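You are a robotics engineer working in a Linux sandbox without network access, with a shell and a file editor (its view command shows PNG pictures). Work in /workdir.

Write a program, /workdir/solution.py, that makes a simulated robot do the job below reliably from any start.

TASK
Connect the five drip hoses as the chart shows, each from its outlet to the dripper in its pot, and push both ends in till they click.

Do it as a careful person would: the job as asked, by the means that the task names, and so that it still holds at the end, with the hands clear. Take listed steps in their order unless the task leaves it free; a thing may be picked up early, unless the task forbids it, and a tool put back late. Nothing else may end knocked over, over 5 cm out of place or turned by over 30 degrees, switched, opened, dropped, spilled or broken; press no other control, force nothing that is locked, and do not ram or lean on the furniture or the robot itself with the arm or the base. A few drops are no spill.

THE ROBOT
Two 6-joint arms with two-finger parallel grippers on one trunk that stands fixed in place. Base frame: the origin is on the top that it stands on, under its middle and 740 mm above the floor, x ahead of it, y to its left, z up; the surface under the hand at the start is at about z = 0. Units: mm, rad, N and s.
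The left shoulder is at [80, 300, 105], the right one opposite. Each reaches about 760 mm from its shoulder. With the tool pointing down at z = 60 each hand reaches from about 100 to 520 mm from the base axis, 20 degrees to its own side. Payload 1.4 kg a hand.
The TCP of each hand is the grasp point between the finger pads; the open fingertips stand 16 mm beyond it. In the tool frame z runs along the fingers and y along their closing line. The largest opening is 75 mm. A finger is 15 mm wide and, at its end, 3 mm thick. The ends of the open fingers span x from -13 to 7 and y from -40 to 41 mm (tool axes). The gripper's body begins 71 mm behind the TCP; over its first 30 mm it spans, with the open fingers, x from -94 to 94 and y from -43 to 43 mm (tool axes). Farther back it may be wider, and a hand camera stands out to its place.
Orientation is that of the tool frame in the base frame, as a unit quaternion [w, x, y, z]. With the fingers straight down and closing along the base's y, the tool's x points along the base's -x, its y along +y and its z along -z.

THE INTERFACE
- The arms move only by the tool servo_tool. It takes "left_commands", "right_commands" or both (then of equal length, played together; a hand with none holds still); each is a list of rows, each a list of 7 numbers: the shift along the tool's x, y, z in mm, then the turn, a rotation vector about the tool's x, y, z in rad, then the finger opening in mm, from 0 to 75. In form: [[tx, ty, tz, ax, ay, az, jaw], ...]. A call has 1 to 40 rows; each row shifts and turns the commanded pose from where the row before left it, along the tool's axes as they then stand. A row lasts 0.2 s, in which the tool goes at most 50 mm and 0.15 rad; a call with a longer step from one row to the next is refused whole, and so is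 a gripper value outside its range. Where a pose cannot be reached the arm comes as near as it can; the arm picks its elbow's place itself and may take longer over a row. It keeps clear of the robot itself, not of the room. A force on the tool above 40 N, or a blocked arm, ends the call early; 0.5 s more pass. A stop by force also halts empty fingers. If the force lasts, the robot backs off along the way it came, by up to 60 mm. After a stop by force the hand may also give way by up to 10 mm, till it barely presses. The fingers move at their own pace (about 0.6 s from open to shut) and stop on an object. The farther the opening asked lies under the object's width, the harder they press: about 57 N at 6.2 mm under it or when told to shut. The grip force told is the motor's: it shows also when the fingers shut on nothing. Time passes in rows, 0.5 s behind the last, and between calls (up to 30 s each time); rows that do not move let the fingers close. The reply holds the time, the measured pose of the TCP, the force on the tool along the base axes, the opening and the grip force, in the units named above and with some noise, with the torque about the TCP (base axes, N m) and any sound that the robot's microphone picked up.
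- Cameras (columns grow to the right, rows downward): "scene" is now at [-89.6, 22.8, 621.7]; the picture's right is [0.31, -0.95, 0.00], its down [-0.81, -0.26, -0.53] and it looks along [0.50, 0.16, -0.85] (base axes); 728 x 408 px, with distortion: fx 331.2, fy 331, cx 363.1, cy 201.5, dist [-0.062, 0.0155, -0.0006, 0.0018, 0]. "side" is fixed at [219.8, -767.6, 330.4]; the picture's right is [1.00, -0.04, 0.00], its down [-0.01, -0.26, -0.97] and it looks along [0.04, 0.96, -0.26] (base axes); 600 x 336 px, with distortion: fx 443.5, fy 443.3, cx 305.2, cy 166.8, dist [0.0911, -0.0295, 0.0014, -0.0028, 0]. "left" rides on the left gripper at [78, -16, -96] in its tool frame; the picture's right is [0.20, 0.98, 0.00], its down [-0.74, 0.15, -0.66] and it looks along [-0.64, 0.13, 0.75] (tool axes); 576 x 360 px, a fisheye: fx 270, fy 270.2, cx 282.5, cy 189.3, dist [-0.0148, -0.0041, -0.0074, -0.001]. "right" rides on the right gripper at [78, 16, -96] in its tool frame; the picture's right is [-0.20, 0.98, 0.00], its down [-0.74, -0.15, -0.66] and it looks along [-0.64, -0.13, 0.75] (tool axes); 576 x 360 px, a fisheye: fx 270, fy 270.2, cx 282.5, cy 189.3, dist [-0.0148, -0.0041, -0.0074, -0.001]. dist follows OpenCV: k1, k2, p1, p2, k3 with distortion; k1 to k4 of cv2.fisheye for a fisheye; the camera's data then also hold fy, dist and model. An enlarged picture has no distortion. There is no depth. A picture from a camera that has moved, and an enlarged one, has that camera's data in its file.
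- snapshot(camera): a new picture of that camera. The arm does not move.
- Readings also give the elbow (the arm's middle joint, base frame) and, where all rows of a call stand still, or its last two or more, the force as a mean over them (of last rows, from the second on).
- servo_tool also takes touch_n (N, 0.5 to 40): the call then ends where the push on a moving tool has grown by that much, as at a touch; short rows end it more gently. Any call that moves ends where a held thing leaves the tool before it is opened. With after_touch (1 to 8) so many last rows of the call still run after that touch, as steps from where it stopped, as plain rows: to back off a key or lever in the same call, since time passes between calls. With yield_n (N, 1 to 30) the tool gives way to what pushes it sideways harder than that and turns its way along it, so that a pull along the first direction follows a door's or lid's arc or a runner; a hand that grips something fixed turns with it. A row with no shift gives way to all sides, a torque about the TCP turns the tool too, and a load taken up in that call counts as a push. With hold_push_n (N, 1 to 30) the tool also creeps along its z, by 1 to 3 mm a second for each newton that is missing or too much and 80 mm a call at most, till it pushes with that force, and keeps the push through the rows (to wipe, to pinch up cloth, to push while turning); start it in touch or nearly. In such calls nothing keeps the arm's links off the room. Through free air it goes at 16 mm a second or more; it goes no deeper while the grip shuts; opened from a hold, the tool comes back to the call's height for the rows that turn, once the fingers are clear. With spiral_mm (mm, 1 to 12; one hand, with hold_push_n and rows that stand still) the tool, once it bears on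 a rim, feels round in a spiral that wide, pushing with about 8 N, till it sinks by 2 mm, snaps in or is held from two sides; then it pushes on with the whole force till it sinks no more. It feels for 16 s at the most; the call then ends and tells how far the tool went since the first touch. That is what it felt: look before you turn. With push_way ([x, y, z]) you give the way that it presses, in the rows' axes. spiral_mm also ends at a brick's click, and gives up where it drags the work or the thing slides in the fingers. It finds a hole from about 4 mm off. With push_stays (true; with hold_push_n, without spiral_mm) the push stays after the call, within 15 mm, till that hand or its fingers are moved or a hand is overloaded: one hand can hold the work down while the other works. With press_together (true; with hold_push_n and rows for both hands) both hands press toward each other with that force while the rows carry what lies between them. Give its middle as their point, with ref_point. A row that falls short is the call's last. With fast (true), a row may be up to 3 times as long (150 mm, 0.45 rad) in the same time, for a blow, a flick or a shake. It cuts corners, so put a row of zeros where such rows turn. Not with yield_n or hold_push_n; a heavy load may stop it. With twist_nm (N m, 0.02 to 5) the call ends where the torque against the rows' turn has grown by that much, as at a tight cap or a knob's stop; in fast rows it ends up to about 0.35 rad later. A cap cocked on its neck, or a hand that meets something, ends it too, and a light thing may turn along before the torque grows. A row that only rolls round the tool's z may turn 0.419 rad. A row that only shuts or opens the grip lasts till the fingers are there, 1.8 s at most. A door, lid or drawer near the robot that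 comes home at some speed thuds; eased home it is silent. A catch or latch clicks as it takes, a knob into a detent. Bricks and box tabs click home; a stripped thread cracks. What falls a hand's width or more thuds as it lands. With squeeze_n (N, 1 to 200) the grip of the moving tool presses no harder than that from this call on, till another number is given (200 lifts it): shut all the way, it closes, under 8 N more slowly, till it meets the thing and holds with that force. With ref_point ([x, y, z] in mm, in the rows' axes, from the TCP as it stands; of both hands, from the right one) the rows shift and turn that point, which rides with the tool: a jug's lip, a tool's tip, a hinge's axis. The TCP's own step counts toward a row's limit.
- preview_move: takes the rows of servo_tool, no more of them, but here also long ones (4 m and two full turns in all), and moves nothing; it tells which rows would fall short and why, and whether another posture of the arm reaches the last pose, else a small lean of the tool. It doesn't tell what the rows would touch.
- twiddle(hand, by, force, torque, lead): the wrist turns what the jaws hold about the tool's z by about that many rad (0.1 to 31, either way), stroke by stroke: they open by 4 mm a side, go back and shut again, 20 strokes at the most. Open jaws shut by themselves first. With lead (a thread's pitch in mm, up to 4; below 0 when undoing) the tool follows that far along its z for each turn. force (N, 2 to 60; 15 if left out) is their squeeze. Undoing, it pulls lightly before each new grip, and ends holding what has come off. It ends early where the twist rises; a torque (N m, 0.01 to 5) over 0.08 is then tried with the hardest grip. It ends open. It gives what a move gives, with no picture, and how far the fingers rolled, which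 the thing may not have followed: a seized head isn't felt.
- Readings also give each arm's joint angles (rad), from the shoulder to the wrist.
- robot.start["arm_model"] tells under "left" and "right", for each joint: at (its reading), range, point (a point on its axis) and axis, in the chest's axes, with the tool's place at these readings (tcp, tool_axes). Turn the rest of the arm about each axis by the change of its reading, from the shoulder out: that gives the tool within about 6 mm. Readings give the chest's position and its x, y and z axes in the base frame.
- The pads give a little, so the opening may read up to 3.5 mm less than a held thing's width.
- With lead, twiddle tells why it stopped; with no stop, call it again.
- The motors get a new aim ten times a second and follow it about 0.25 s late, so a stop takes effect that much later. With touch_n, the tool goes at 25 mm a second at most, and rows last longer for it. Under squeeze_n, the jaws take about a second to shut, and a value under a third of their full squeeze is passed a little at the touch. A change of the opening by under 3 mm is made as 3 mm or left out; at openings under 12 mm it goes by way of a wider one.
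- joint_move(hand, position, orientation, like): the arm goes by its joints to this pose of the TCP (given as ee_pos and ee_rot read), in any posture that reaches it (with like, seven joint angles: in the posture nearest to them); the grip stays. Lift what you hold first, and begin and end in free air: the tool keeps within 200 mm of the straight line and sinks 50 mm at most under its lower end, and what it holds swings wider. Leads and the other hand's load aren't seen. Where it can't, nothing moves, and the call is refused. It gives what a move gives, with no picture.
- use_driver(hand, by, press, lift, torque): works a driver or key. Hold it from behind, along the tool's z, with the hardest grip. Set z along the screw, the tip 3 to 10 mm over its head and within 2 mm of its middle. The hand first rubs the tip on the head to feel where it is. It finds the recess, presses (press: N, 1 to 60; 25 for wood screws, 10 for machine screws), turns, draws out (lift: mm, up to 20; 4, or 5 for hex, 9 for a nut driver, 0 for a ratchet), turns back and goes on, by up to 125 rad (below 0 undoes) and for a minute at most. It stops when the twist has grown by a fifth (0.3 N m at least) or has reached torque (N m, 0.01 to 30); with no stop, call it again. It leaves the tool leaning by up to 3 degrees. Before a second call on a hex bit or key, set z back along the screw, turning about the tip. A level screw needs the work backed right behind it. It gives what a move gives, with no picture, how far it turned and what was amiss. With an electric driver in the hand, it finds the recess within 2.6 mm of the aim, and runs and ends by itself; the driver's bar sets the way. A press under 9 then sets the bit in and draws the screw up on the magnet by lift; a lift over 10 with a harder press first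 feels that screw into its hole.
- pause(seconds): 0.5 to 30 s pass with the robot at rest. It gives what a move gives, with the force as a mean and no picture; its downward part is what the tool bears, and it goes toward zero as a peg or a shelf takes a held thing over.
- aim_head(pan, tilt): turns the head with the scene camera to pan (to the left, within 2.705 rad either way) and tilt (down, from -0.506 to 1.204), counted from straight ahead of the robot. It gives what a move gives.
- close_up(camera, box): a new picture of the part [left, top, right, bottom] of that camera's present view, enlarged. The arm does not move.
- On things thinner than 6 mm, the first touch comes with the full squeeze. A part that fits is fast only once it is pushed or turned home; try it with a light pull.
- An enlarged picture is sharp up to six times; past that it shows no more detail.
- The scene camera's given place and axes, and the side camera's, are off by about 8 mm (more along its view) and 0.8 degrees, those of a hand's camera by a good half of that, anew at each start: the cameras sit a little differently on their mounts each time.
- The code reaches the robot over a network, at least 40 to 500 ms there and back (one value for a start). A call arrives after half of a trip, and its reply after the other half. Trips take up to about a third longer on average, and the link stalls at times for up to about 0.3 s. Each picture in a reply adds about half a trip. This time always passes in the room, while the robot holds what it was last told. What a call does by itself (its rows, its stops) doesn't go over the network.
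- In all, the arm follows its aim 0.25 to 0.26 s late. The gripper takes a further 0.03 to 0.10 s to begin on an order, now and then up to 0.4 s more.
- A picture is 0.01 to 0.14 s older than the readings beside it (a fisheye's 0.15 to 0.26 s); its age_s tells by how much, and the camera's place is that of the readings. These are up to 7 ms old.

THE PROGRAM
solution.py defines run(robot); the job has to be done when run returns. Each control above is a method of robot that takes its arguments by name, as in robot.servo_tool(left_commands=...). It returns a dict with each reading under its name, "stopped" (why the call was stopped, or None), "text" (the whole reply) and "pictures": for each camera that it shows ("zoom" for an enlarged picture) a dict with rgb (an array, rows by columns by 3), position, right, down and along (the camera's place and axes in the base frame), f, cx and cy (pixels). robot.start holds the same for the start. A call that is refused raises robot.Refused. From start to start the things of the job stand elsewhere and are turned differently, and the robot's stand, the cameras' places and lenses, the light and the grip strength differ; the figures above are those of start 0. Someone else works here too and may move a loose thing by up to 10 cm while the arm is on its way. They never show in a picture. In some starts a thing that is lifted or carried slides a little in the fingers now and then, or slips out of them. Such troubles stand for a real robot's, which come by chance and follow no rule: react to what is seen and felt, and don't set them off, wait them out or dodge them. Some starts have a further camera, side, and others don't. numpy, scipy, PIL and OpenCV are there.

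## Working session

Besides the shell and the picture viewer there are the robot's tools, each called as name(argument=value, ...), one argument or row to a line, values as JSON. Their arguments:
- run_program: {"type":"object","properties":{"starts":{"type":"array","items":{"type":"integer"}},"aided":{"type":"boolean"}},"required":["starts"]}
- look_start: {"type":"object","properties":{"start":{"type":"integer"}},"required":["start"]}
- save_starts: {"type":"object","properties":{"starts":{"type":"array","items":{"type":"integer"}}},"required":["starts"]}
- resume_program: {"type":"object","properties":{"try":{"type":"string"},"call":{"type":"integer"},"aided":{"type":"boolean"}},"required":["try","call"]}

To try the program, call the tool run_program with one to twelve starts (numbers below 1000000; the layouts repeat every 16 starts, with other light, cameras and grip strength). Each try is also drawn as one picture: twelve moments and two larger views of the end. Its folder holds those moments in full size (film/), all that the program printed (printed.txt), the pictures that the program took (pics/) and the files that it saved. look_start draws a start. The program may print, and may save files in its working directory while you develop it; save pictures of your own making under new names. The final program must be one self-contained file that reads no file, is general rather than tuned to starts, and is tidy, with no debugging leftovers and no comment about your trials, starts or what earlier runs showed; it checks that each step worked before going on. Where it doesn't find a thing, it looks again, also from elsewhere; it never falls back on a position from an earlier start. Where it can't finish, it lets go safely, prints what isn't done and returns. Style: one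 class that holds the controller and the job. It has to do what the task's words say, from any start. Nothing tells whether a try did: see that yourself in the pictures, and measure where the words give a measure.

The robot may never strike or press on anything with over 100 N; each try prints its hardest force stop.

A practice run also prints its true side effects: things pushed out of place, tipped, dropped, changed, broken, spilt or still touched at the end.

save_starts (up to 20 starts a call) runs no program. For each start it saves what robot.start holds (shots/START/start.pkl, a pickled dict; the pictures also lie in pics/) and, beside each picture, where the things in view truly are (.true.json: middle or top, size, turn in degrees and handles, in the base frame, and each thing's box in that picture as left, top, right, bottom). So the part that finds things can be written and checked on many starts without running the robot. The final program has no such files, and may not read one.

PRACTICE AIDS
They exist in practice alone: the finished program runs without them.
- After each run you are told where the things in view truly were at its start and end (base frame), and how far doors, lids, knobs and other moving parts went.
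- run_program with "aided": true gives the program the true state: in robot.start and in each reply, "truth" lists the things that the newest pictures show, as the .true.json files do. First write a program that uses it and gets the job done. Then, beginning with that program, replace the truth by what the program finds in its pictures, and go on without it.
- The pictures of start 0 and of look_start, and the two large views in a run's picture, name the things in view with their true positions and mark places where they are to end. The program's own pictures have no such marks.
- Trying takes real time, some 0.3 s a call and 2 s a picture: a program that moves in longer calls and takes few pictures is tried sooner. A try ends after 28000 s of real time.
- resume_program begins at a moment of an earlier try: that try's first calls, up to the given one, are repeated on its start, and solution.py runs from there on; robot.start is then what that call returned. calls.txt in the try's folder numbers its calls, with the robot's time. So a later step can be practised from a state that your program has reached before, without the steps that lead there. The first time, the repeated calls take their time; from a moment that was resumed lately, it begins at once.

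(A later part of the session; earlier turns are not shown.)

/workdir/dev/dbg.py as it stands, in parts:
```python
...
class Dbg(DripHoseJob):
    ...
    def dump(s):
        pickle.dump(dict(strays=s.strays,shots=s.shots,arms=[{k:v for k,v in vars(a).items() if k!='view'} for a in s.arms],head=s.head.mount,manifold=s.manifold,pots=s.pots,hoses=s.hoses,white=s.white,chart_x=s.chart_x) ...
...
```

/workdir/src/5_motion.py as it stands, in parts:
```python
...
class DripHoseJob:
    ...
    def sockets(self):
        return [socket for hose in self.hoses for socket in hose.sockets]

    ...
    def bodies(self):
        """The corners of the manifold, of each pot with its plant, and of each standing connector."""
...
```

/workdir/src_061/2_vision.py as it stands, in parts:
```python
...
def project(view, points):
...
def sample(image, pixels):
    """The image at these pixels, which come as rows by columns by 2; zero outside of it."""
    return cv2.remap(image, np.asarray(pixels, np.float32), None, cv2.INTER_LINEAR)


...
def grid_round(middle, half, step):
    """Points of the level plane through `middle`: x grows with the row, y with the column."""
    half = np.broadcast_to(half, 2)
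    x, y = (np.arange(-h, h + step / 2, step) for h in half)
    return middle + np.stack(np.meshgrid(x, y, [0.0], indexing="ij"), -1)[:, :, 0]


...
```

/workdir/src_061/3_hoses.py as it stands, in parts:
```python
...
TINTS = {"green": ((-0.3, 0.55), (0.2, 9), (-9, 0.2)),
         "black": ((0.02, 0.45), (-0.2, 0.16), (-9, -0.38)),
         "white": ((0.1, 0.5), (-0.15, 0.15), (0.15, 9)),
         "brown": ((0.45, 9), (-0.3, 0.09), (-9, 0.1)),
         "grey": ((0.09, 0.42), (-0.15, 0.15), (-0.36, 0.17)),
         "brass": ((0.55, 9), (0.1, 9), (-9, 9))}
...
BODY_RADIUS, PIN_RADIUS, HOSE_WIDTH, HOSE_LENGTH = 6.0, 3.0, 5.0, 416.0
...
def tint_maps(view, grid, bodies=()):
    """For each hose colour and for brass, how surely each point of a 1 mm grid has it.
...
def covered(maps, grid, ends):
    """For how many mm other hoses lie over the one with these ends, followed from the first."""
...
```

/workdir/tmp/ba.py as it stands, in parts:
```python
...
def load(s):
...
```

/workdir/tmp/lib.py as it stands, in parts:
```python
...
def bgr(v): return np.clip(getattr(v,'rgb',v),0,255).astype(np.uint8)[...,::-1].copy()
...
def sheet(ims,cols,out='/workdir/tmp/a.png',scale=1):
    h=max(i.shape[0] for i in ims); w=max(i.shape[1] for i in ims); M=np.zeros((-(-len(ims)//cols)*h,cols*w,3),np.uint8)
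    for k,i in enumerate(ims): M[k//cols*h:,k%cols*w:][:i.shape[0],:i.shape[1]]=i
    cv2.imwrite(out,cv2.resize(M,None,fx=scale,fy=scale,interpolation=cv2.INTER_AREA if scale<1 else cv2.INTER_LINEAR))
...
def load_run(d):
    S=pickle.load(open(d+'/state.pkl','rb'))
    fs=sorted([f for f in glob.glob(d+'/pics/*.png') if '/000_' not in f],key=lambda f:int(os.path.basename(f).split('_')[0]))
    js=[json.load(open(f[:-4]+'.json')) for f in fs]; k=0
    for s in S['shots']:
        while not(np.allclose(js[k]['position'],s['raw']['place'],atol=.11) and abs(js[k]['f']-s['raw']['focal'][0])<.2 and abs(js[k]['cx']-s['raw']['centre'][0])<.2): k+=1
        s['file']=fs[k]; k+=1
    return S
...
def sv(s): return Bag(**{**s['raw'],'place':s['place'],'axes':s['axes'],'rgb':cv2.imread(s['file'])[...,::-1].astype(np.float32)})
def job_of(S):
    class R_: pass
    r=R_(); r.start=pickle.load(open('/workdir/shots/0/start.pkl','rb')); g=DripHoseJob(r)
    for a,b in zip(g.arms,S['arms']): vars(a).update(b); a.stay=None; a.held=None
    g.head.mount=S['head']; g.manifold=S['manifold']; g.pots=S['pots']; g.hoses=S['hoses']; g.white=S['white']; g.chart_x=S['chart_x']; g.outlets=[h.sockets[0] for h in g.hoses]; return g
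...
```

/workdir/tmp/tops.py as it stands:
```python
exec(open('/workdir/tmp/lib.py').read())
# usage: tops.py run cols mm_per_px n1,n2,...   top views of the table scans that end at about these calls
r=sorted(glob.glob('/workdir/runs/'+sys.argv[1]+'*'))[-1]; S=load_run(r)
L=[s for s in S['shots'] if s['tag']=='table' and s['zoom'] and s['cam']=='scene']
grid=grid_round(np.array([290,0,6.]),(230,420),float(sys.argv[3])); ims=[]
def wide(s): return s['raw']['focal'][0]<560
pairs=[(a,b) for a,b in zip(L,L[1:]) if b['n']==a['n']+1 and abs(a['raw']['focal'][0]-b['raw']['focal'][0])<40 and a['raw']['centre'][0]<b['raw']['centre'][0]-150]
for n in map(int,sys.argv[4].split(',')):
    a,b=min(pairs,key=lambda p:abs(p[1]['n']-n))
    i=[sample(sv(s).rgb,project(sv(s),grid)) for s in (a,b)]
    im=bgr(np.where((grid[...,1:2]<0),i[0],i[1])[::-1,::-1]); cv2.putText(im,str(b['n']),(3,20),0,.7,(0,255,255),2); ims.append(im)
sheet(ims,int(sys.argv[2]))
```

View /workdir/tmp/a.png

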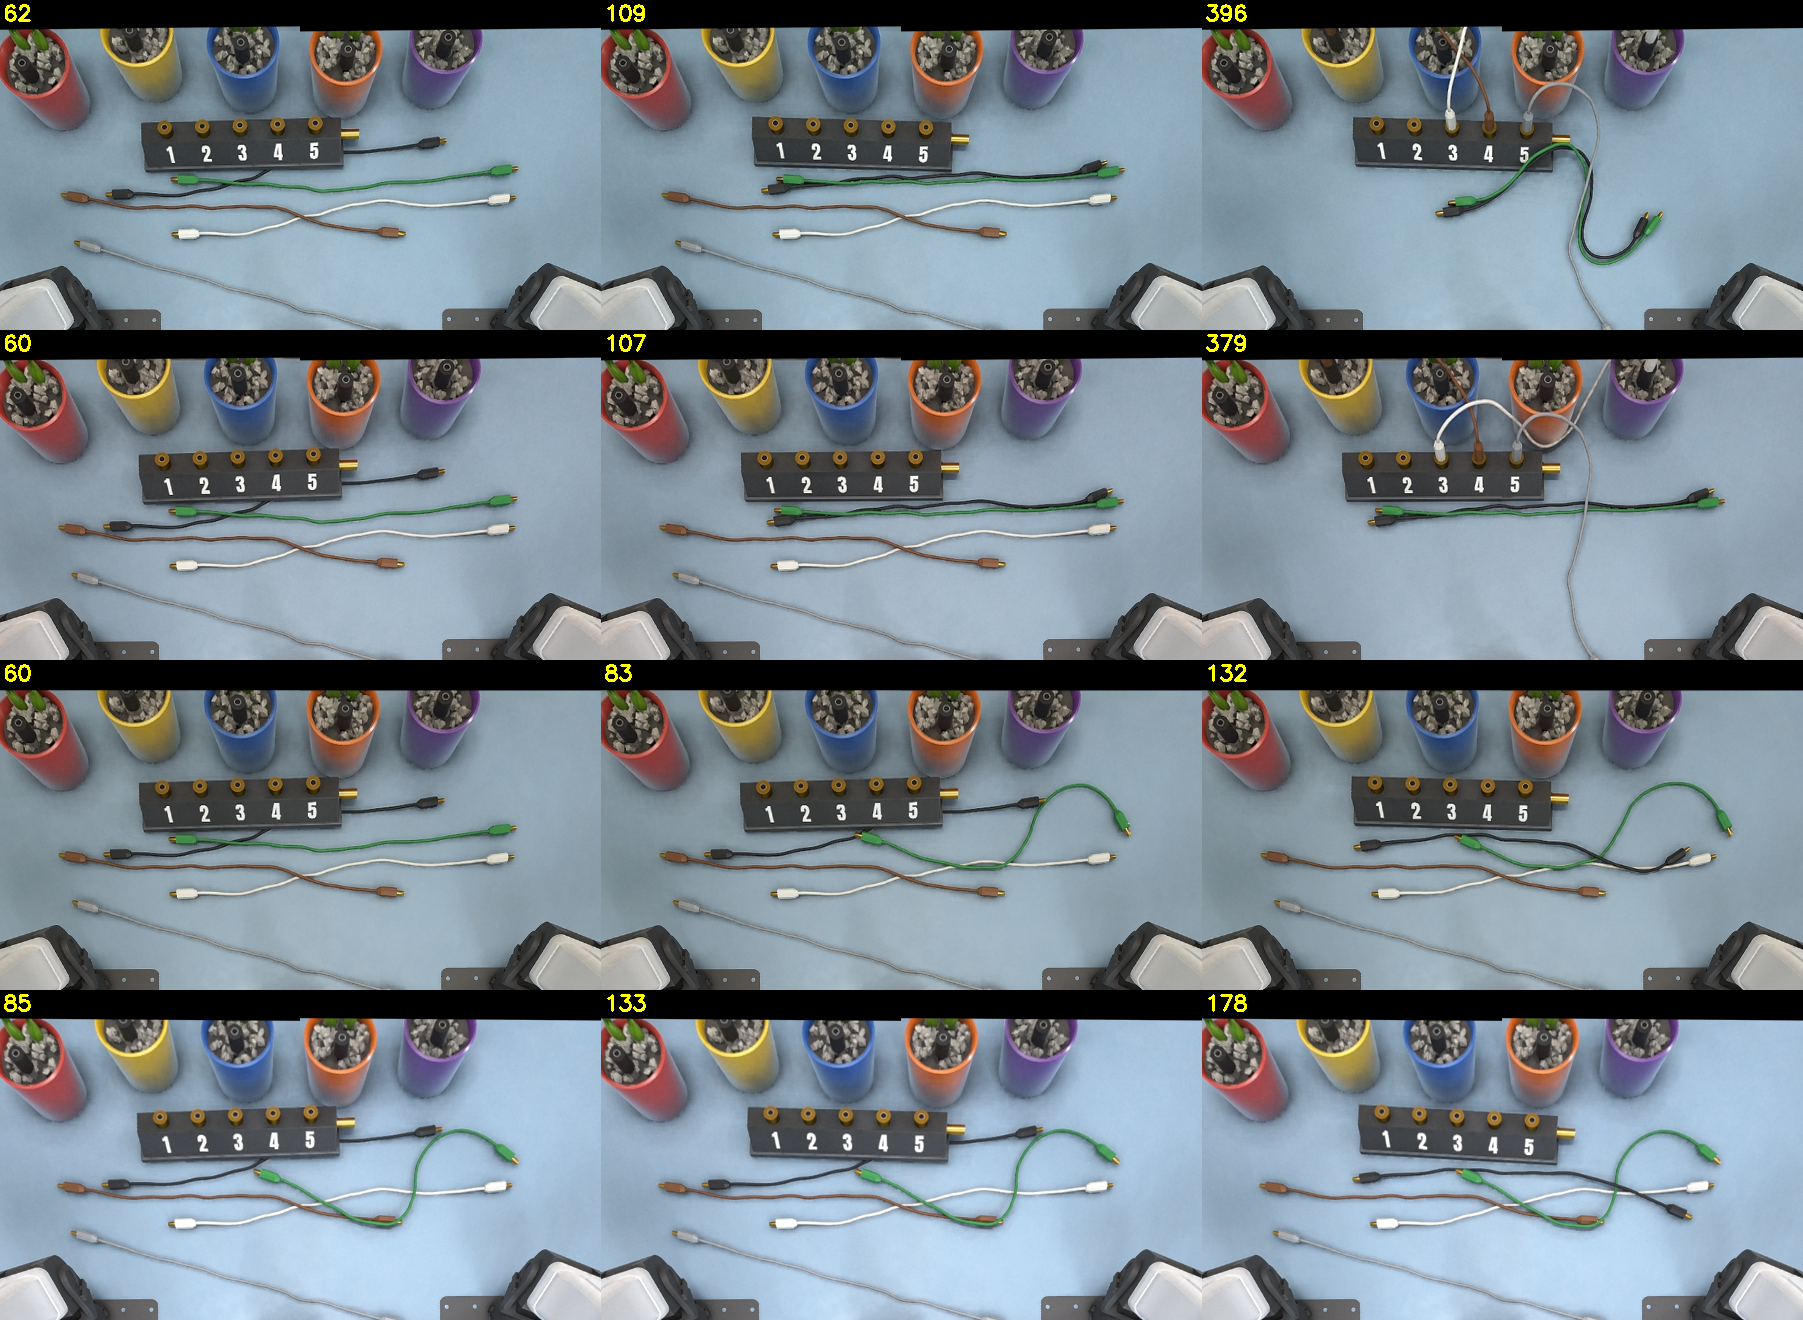

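```bash
cd /workdir && grep -E "==|FAIL|seen|brown [-0-9]" runs/062_start341/log.txt | awk -F'[][ ]' '$2>=535' | cut -c1-150;  python3 tmp/tops.py 062_start341 3 1.4 540,563,590,613,640,667,693,717,759,784,810,850
```

```text
[540 890] brown 0 [(342, 185, -188, 1.1, 0), (302, -42, -162, 1.05, 0)]
[540 890] == brown left MOVE [342.6 185.2   6. ] 12.0 [275.  369.5   6. ] 94
[542 897] seen [-1.8  2.   0. ] 359.1 1.07 clutter 0.0
[563 928] brown 0 [(269, 309, 159, 1.05, 0), (387, -21, -162, 0.95, 0)]
[563 928] == brown left MOVE [269.  309.2   6. ] 12.0 [200.  324.5   6. ] 118
[565 934] seen [0.6 3.  0. ] 0.3 1.08 clutter 55.0
[587 964] brown 11 [(219, 293, 165, 1.04, 0)]
[613 1019] brown 11 [(219, 296, 164, 1.12, 19)]
[613 1019] == brown left MOVE [350.3 232.1   6. ] 5.0 [220.  129.5   6. ] 8
[615 1027] seen [-0.7 -1.2  0. ] -5.0 0.98 clutter 0.0
[641 1057] brown 0 [(199, 240, 78, 1.01, 0)]
[667 1112] brown 0 [(199, 241, 78, 1.14, 0)]
[667 1112] == brown left MOVE [379.9 128.1   6. ] 5.0 [265.  219.5   6. ] -22
[669 1120] seen [0.1 0.6 0. ] 0.0 0.99 clutter 0.0
[693 1148] brown 8 [(348, 136, -180, 1.05, 0), (181, 254, 48, 0.92, 0)]
[693 1148] == brown left MOVE [181.9 254.3   6. ] 12.0 [200.  369.5   6. ] 123
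[695 1156] seen [-1.1  2.2  0. ] -0.7 0.99 clutter 0.0
[717 1187] brown 23 [(191, 362, 112, 1.09, 0), (349, 136, -180, 1.04, 0)]
[717 1187] == brown left PLUG outlet 4 [191.3 362.5   6. ] -10
[719 1195] seen [-0.5  2.5  0. ] -0.9 1.07 clutter 0.0
[759 1259] brown 0 [(350, 127, -158, 1.01, 0)]
[759 1259] == brown left MOVE [350.6 127.1   6. ] 12.0 [215.   84.5   6. ] 142
[761 1265] seen [-1.7  0.3  0. ] -0.9 1.06 clutter 0.0
[784 1294] brown 0 [(221, 85, -178, 1.04, 0)]
[784 1294] == brown left MOVE [221.7  85.2   6. ] 12.0 [215.   39.5   6. ] 150
[786 1301] seen [-1.8  1.7  0. ] -0.4 1.12 clutter 12.0
[808 1328] brown 0 [(218, 36, -180, 1.0, 0)]
[809 1328] == brown left PLUG the yellow pot [218.   36.9   6. ] -10
[811 1337] seen [-4.   3.3  0. ] -1.8 1.07 clutter 0.0
```

View /workdir/tmp/a.png

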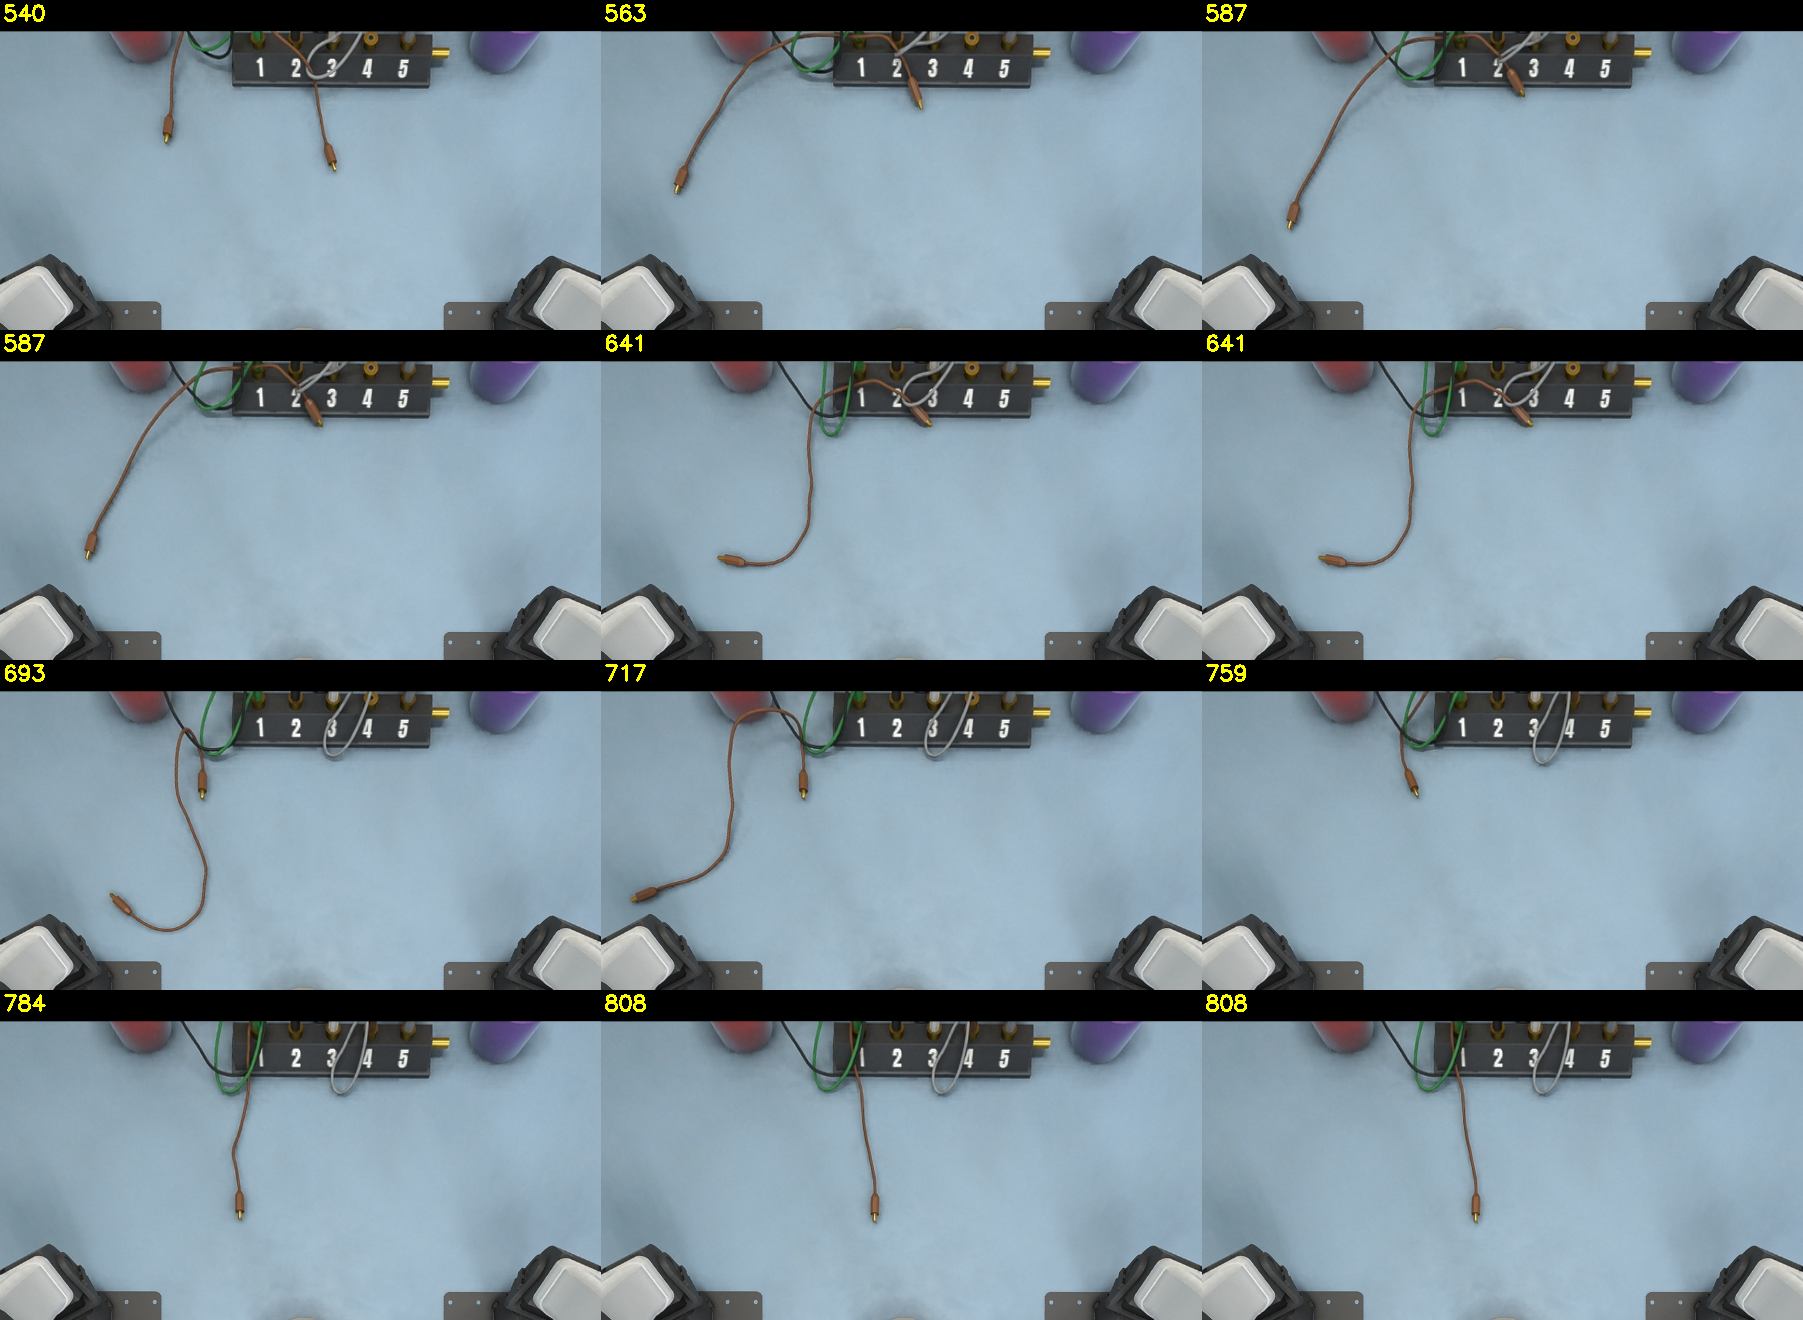

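```bash
cd /workdir && grep -E "==|FAIL|^\[[0-9]+ [0-9]+\] (green|black|white|brown|grey) [-0-9]" runs/062_start341/log.txt | grep -v " 0 \[\]$" | awk -F'[][ ]' '$2<=540' | cut -c1-130;  python3 tmp/tops.py 062_start341 3 1.4 62,100,142,182,206,247,271,295,318,354,378,419,442,481,504
```

```text
[62 109] green 7 [(297, 143, 101, 1.11, 108), (372, -302, -79, 0.99, 0)]
[62 109] black 0 [(356, 269, 88, 0.99, 0), (336, -183, -95, 0.98, 126)]
[62 109] white 0 [(151, 182, 97, 1.0, 0), (203, -267, -84, 0.96, 0)]
[62 109] brown 26 [(264, -199, -98, 1.1, 77), (324, 250, 82, 1.04, 0)]
[62 109] grey 0 [(230, 77, 97, 1.0, 0), (270, -373, -85, 0.92, 0)]
[62 109] == white left PLUG outlet 3 [151.3 182.8   6. ] -10
[99 174] green 12 [(297, 143, 101, 1.11, 109), (372, -302, -79, 1.0, 0)]
[99 174] black 5 [(356, 269, 88, 0.99, 0), (337, -182, -95, 0.95, 168)]
[99 174] white 0 [(199, -266, -116, 1.02, 0)]
[99 174] brown 32 [(264, -199, -98, 1.06, 110), (324, 250, 82, 1.05, 0)]
[99 174] grey 5 [(230, 77, 97, 1.0, 0), (270, -373, -85, 0.92, 0)]
[100 174] == white right PLUG the purple pot [ 199.  -266.2    6. ] 10
[141 247] green 7 [(297, 143, 101, 1.11, 107), (372, -302, -79, 1.0, 0)]
[141 247] black 0 [(356, 268, 88, 1.0, 0), (336, -183, -95, 0.99, 125)]
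[141 247] brown 26 [(264, -199, -98, 1.09, 76), (324, 250, 82, 1.04, 0)]
[141 247] grey 0 [(230, 77, 97, 1.0, 0), (270, -372, -85, 0.92, 0)]
[141 247] == grey right PLUG outlet 5 [ 270.4 -372.9    6. ] 10
[182 313] green 12 [(297, 143, 101, 1.12, 127), (372, -302, -79, 1.0, 0)]
[182 313] black 4 [(356, 269, 88, 0.98, 0), (336, -183, -93, 0.95, 223)]
[182 313] brown 18 [(324, 250, 82, 1.05, 0), (317, -168, -42, 1.02, 7)]
[182 313] grey 0 [(230, 64, 90, 1.01, 0)]
[182 313] == grey left MOVE [230.7  64.5   6. ] 12.0 [200.   39.5   6. ] 143
[205 349] green 13 [(297, 143, 101, 1.12, 123), (372, -302, -79, 1.0, 0)]
[205 349] black 3 [(356, 268, 88, 0.99, 0), (336, -182, -94, 0.92, 226)]
[205 349] brown 18 [(324, 250, 82, 1.04, 0), (316, -179, -42, 0.92, 9)]
[205 349] grey 0 [(195, 42, 138, 0.95, 0)]
[206 349] == grey right PLUG the orange pot [195.7  42.5   6. ] 10
[247 413] green 32 [(308, 136, 126, 1.07, 71), (372, -302, -79, 1.0, 0)]
[247 413] black 62 [(356, 268, 88, 0.99, 0), (338, -183, -101, 0.97, 234)]
[247 413] brown 89 [(326, -167, -133, 1.08, 147), (323, 235, 88, 1.08, 0)]
[247 413] == green left MOVE [346.   29.5   6. ] 5.0 [160.   39.5   6. ] 20
[271 454] green 24 [(263, 103, 34, 1.0, 75), (344, -188, -56, 1.0, 0)]
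[271 454] black 27 [(271, -110, -32, 0.9, 63), (334, 197, 57, 0.83, 49)]
[271 454] brown 8 [(308, -149, -156, 1.09, 72), (304, 181, 42, 0.93, 5)]
[271 454] == brown right MOVE [ 349.3 -129.3    6. ] 5.0 [265.    9.5   6. ] -76
[295 493] green 9 [(259, 109, 25, 1.01, 23), (344, -188, -57, 1.0, 0)]
[295 493] black 4 [(271, -109, -32, 0.91, 49), (334, 196, 62, 0.9, 0)]
[295 493] brown 42 [(296, 175, 109, 1.12, 28), (267, -38, -82, 1.08, 0)]
[295 493] == black right MOVE [171.6 -46.4   6. ] 5.0 [250.   69.5   6. ] -108
[318 531] green 2 [(284, 146, -41, 1.15, 27), (312, -148, -60, 1.03, 0)]
[318 531] black 9 [(244, -62, -50, 0.97, 17), (336, 196, 65, 0.93, 0)]
[318 531] brown 32 [(295, 174, 114, 1.12, 29), (266, -38, -83, 1.1, 55)]
[318 531] == green right PLUG outlet 1 [ 312.7 -148.2    6. ] 10
[354 592] green 0 [(289, 152, -19, 1.12, 81)]
[354 592] black 5 [(244, -62, -47, 0.95, 0), (336, 196, 66, 0.93, 0)]
[354 592] brown 41 [(296, 174, 114, 1.12, 108), (266, -38, -83, 1.1, 0)]
[354 592] == green left MOVE [289.  152.5   6. ] 12.0 [245.  264.5   6. ] 110
[378 632] green 0 [(235, 266, 87, 1.07, 0)]
[378 632] black 4 [(244, -62, -46, 0.96, 0), (337, 196, 64, 0.9, 0)]
[378 632] brown 48 [(293, 175, 120, 1.1, 1), (266, -38, -83, 1.08, 0)]
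[379 632] == green left PLUG the blue pot [235.  266.3   6. ] -10
[419 698] black 6 [(240, -66, -44, 0.96, 0), (370, 147, 134, 0.84, 152)]
[419 698] brown 66 [(313, 166, 148, 1.08, 0), (266, -38, -83, 1.07, 0)]
[419 698] == black left MOVE [370.3 147.9   6. ] 12.0 [365.  309.5   6. ] 72
[445 738] black 20 [(352, 295, 107, 1.03, 0), (229, -66, -122, 0.94, 0)]
[445 738] brown 205 [(317, 195, -173, 1.07, 0), (279, -43, -152, 1.01, 0)]
[445 738] == black left PLUG outlet 2 [229.7 -66.5   6. ] -10
[481 798] black 0 [(353, 291, 107, 1.02, 0)]
[481 798] brown 0 [(316, 194, -182, 1.08, 0), (283, -47, -165, 1.01, 0)]
[481 798] == black left MOVE [353.5 291.6   6. ] 12.0 [245.  219.5   6. ] 133
[505 834] black 0 [(240, 218, 135, 1.04, 0)]
[505 834] brown 111 [(278, 196, 136, 1.06, 21), (283, -47, -165, 1.01, 0)]
[506 834] == black left PLUG the red pot [240.5 218.    6. ] -10
[540 890] brown 0 [(342, 185, -188, 1.1, 0), (302, -42, -162, 1.05, 0)]
[540 890] == brown left MOVE [342.6 185.2   6. ] 12.0 [275.  369.5   6. ] 94
```

View /workdir/tmp/a.png

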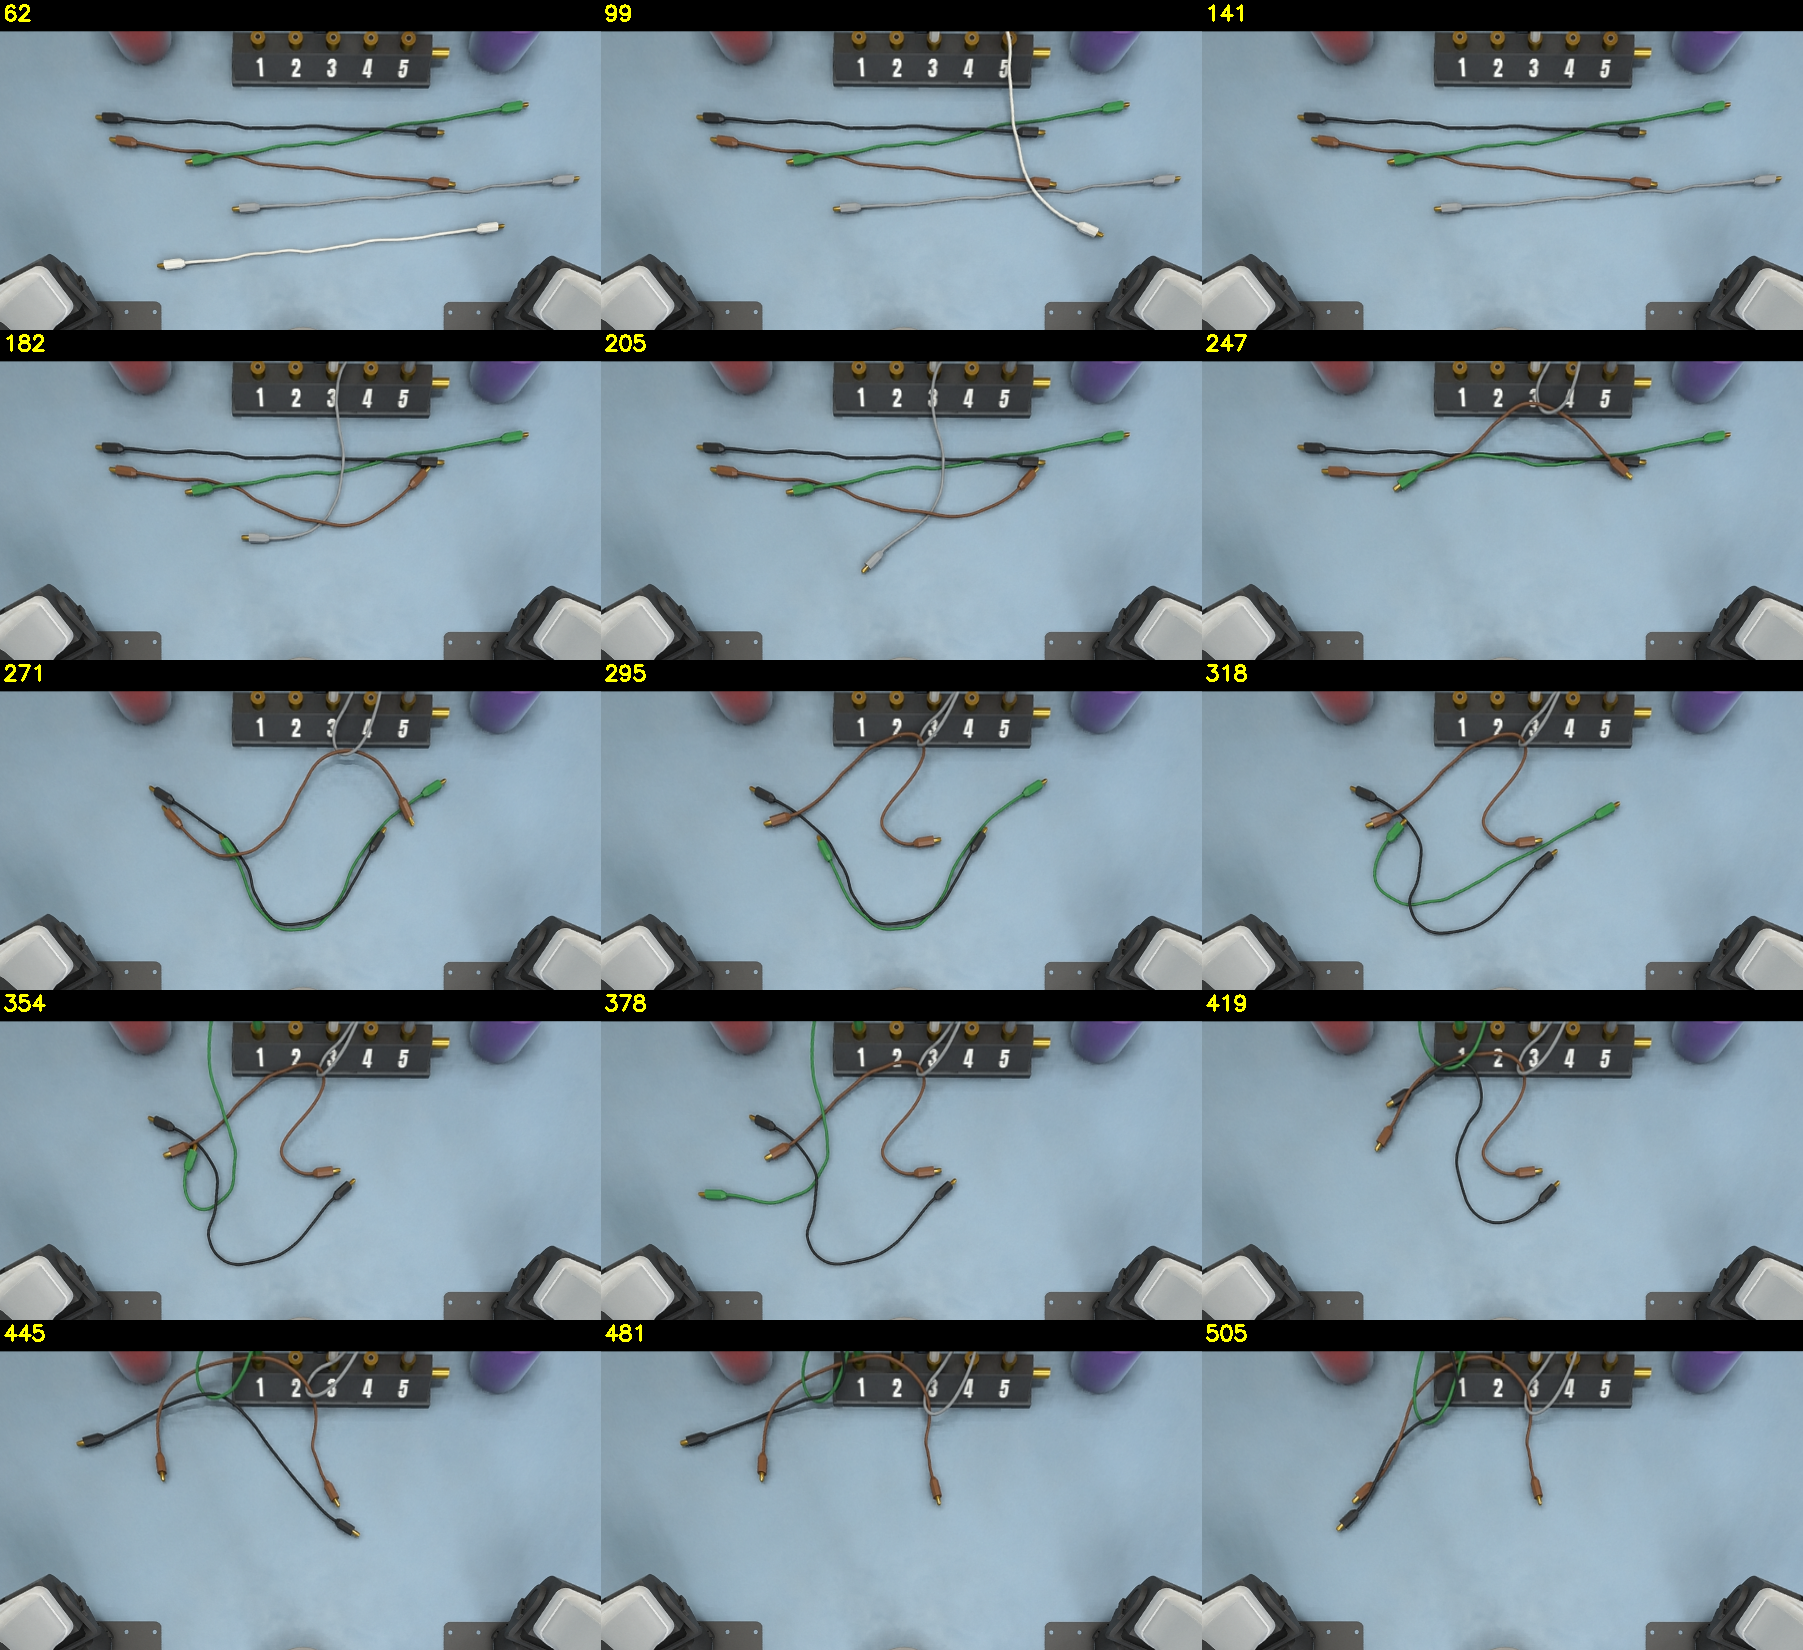

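```bash
cd /workdir && cat tmp/t10.py | head -50; ls runs | grep -E "^0(5[5-9]|6)" | wc -l; nproc
```

```text
exec(open('/workdir/tmp/lib.py').read())
# plan offline from a run's table pictures (index of the first of the two halves)
for name in sys.argv[1].split(','):
    r=sorted(glob.glob('/workdir/runs/'+name+'*'))[-1]; S=load_run(r); g=job_of(S); g.say=lambda *a:print(*a) if len(sys.argv)>3 else 0
    L=[s for s in S['shots'] if s['tag']=='table' and s['zoom']]
    k=int(sys.argv[2])
    views=iter([sv(s) for s in L[k:][:2]]); g.look=lambda *a:next(views); g.park=lambda a:0; g.find_manifold=lambda:0; g.check_sockets=lambda s:0; g.find_pots=lambda n:0
    if k==1: g.place_manifold(digit_row(sv(L[0])))
    for h in g.hoses:
        h.misses=[]; h.laid=[]; h.is_clear=k!=1; h.setbacks=0; h.rank=0
        if k==1:
            for x in h.sockets: x.plugged=x.taken=False; x.failed=[]
            h.snag=g.manifold.place; h.draws=0
    sc=g.scan; g.scan=lambda closely=False: print('closely') if closely else sc()
    t=time.time(); step=g.next_step()
    print(name,[(h.colour,h.rank,len(h.ends),h.snag is not None) for h in g.hoses],'%.1fs'%(time.time()-t),step and (step.hose.colour,step.arm.name,step.act.__name__,*(('PLUG', step.socket.name, step.thing and step.thing.middle, round(step.heading / DEG)) if hasattr(step, 'socket') else ('MOVE', step.thing.middle, step.thing.width, step.flip,step.place, round(step.azimuth / DEG)))))
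48
2
```

```bash
cd /workdir && cat > tmp/t25.py <<'EOF'
exec(open('/workdir/tmp/lib.py').read())
import re
# for each second plug: covered value of the begun hose in the scan before it
out=[]
for r in sorted(glob.glob('/workdir/runs/05[6-9]_*')+glob.glob('/workdir/runs/06[0-9]_*')):
    try: S=load_run(r)
    except Exception as e: print(r,e); continue
    g=job_of(S); L=[s for s in S['shots'] if s['tag']=='table' and s['zoom'] and s['cam']=='scene']
    wide=lambda s:s['raw']['focal'][0]<560
    pairs=[(a,b) for a,b in zip(L,L[1:]) if b['n']==a['n']+1 and abs(a['raw']['focal'][0]-b['raw']['focal'][0])<40 and a['raw']['centre'][0]<b['raw']['centre'][0]-150]
    lines=open(r+'/log.txt').read().split('\n'); plugs={}; steps=[]
    for l in lines:
        m=re.match(r'\[(\d+) \d+\] == (\w+) (\w+) PLUG (.*?) \[(.*?)\]',l)
        if m: steps.append((int(m[1]),m[2],m[4],np.array(m[5].split(),float)))
    for k in g.sockets(): k.taken=False
    for i,(n,col,sock,mid) in enumerate(steps):
        if not any(c==col and s!=sock for _,c,s,_ in steps[:i]): continue
        left={c for _,c,_,_ in steps[i+1:]}-{col}
        if not left: continue
        a,b=max((p for p in pairs if p[1]['n']<=n),key=lambda p:p[1]['n'])
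        grids=[grid_round(np.array([270,245.5*side,BODY_RADIUS]),(230,245),1.0) for side in (-1,1)]
        halves=[tint_maps(sv(v),gr,g.bodies()) for v,gr in zip((a,b),grids)]
        grid=np.hstack(grids); maps={k:np.hstack([h[k] for h in halves]) for k in TINTS}
        c=covered(maps,grid,[Bag(middle=mid,colour=col)])
        im=np.hstack([sample(sv(v).rgb,project(sv(v),gr)) for v,gr in zip((a,b),grids)])
        out.append(dict(run=os.path.basename(r),n=n,col=col,mid=mid,left=left,c=c,im=bgr(im),maps={k:np.uint8(m*255) for k,m in maps.items()},root=[s for h in g.hoses if h.colour==col for s in h.sockets if s.name!=sock][0].place,manifold=g.manifold))
pickle.dump(out,open('/workdir/tmp/second.pkl','wb'))
print(len(out),sorted(o['c'] for o in out))
EOF
time python3 tmp/t25.py
```

```text
/workdir/runs/059_start284 [Errno 2] No such file or directory: '/workdir/runs/059_start284/state.pkl'
169 [0, 0, 0, 0, 0, 0, 0, 0, 0, 0, 0, 0, 0, 0, 0, 0, 0, 0, 0, 0, 0, 0, 0, 0, 0, 0, 0, 0, 0, 0, 0, 0, 0, 0, 0, 0, 0, 0, 0, 0, 0, 0, 0, 0, 0, 0, 0, 0, 0, 0, 0, 0, 0, 0, 0, 0, 0, 0, 0, 0, 0, 0, 0, 0, 0, 0, 0, 0, 0, 0, 0, 0, 0, 0, 0, 0, 0, 0, 0, 0, 0, 0, 0, 0, 0, 0, 0, 0, 0, 0, 0, 0, 0, 0, 0, 0, 0, 0, 0, 0, 0, 0, 0, 0, 0, 0, 0, 0, 0, 0, 0, 0, 0, 0, 0, 0, 0, 0, 0, 0, 0, 0, 0, 0, 0, 0, 0, 0, 1, 1, 1, 1, 1, 1, 1, 1, 1, 1, 1, 1, 1, 1, 1, 1, 1, 1, 1, 1, 1, 1, 2, 2, 3, 3, 4, 5, 5, 5, 5, 6, 7, 8, 9, 11, 20, 20, 22, 24, 52]
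real	1m58.513s
user	1m41.462s
sys	0m5.275s
```

```bash
cd /workdir && cat > tmp/t26.py <<'EOF'
exec(open('/workdir/tmp/lib.py').read())
O=pickle.load(open('/workdir/tmp/second.pkl','rb')); ims=[]
for o in sorted(O,key=lambda o:-o['c']):
    if o['c']<2: break
    im=o['im'][::-1,::-1][:400,80:-80].copy(); cv2.putText(im,'%s %d %s c=%d'%(o['run'],o['n'],o['col'],o['c']),(3,390),0,.8,(0,255,255),2); ims.append(im)
sheet(ims,4,scale=.58)
EOF
python3 tmp/t26.py
```

```text
(no output)
```

View /workdir/tmp/a.png

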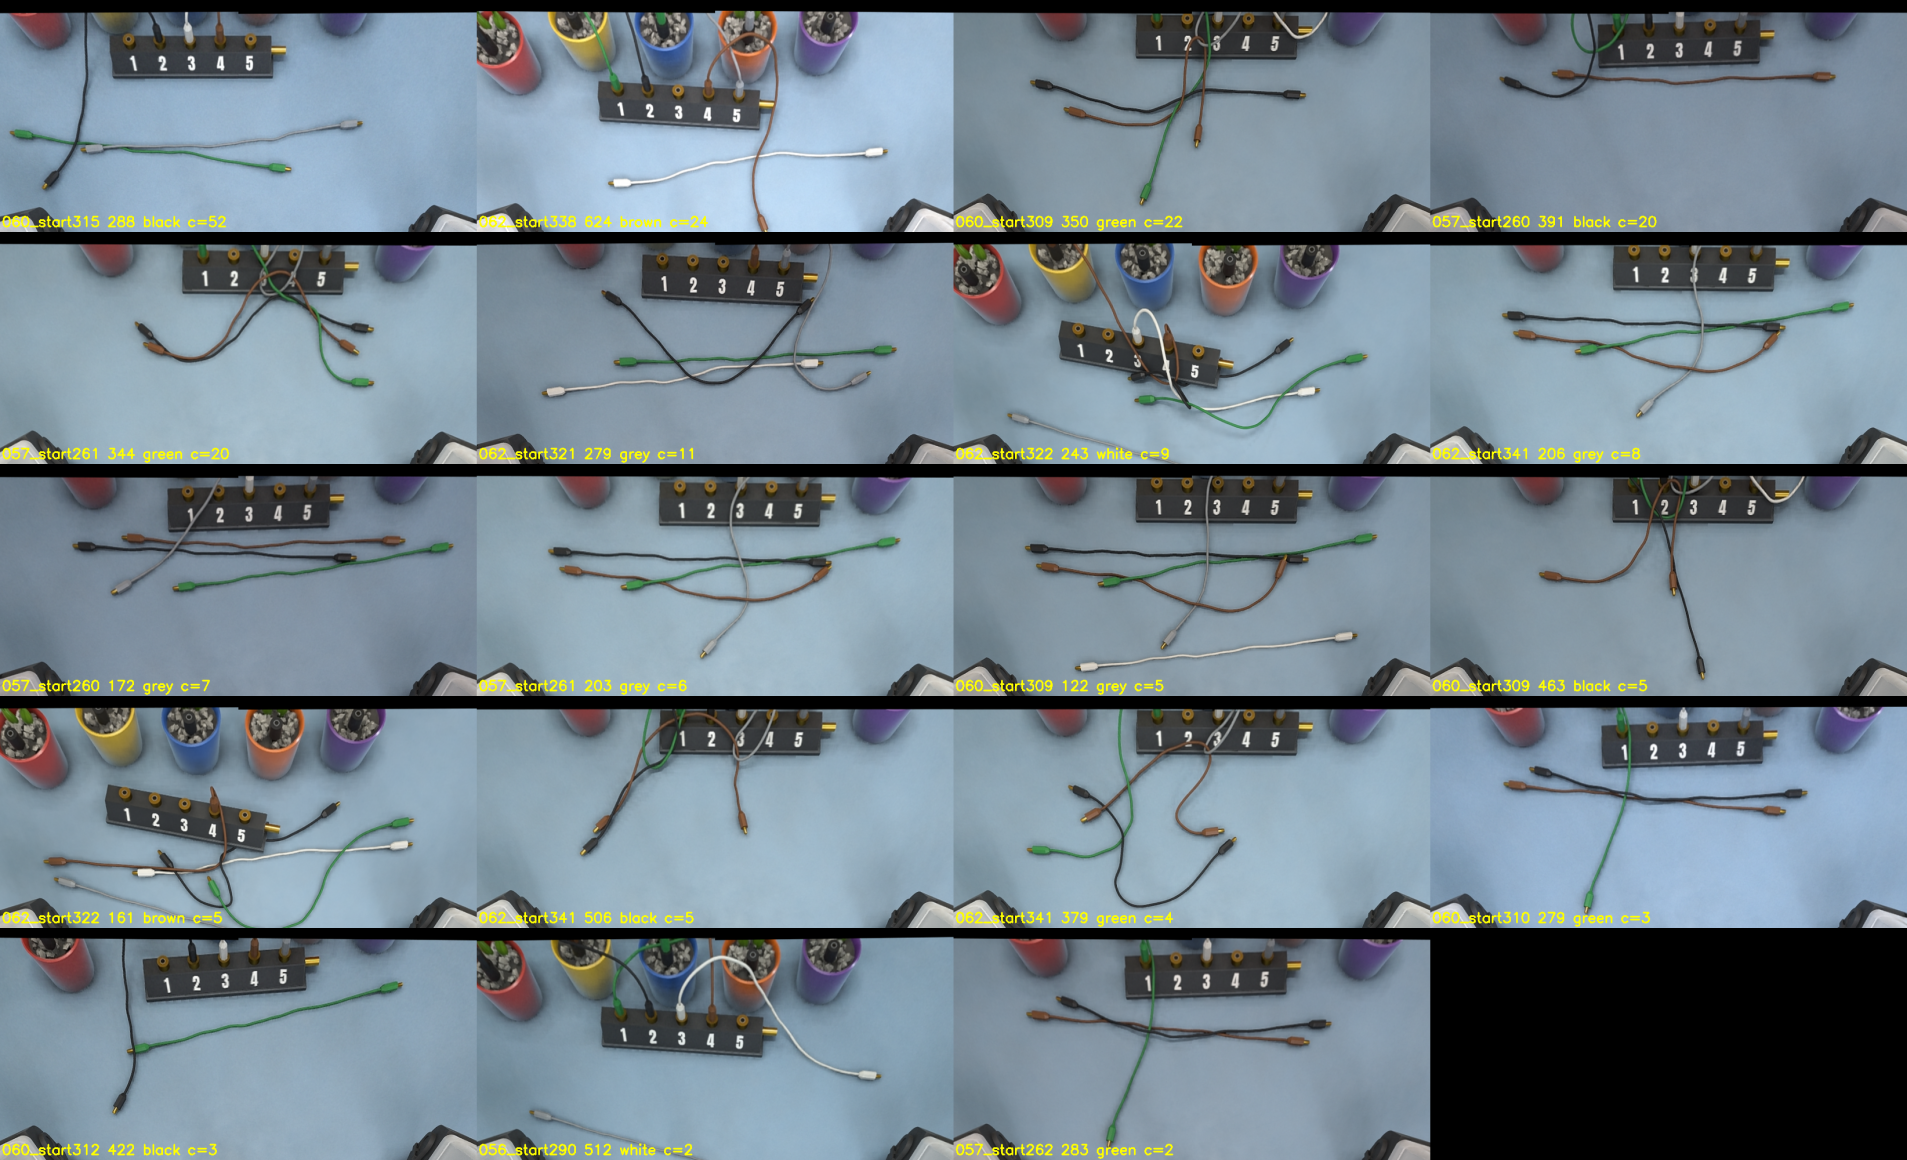

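```bash
cd /workdir && cat > tmp/t27.py <<'EOF'
exec(open('/workdir/tmp/lib.py').read())
ims=[]
for name in ('062_start341','060_start309','057_start261'):
    S=load_run('/workdir/runs/'+name); g=job_of(S)
    for k in g.sockets(): k.taken=False
    L=[s for s in S['shots'] if s['tag']=='table' and s['zoom'] and s['cam']=='scene']
    v=sv(L[1]); grid=grid_round(np.array([262,-210,6.]),50,1.0); maps=tint_maps(v,grid,g.bodies())
    fine=grid_round(np.array([262,-210,6.]),50,.25)
    ims.append(bgr(sample(v.rgb,project(v,fine)))[::-1,::-1])
    for k in ('grey','brass','brown'): ims.append(cv2.resize(cv2.cvtColor(np.uint8(maps[k]*255),cv2.COLOR_GRAY2BGR),None,fx=4,fy=4,interpolation=0)[::-1,::-1])
sheet(ims,4)
EOF
python3 tmp/t27.py
```

```text
(no output)
```

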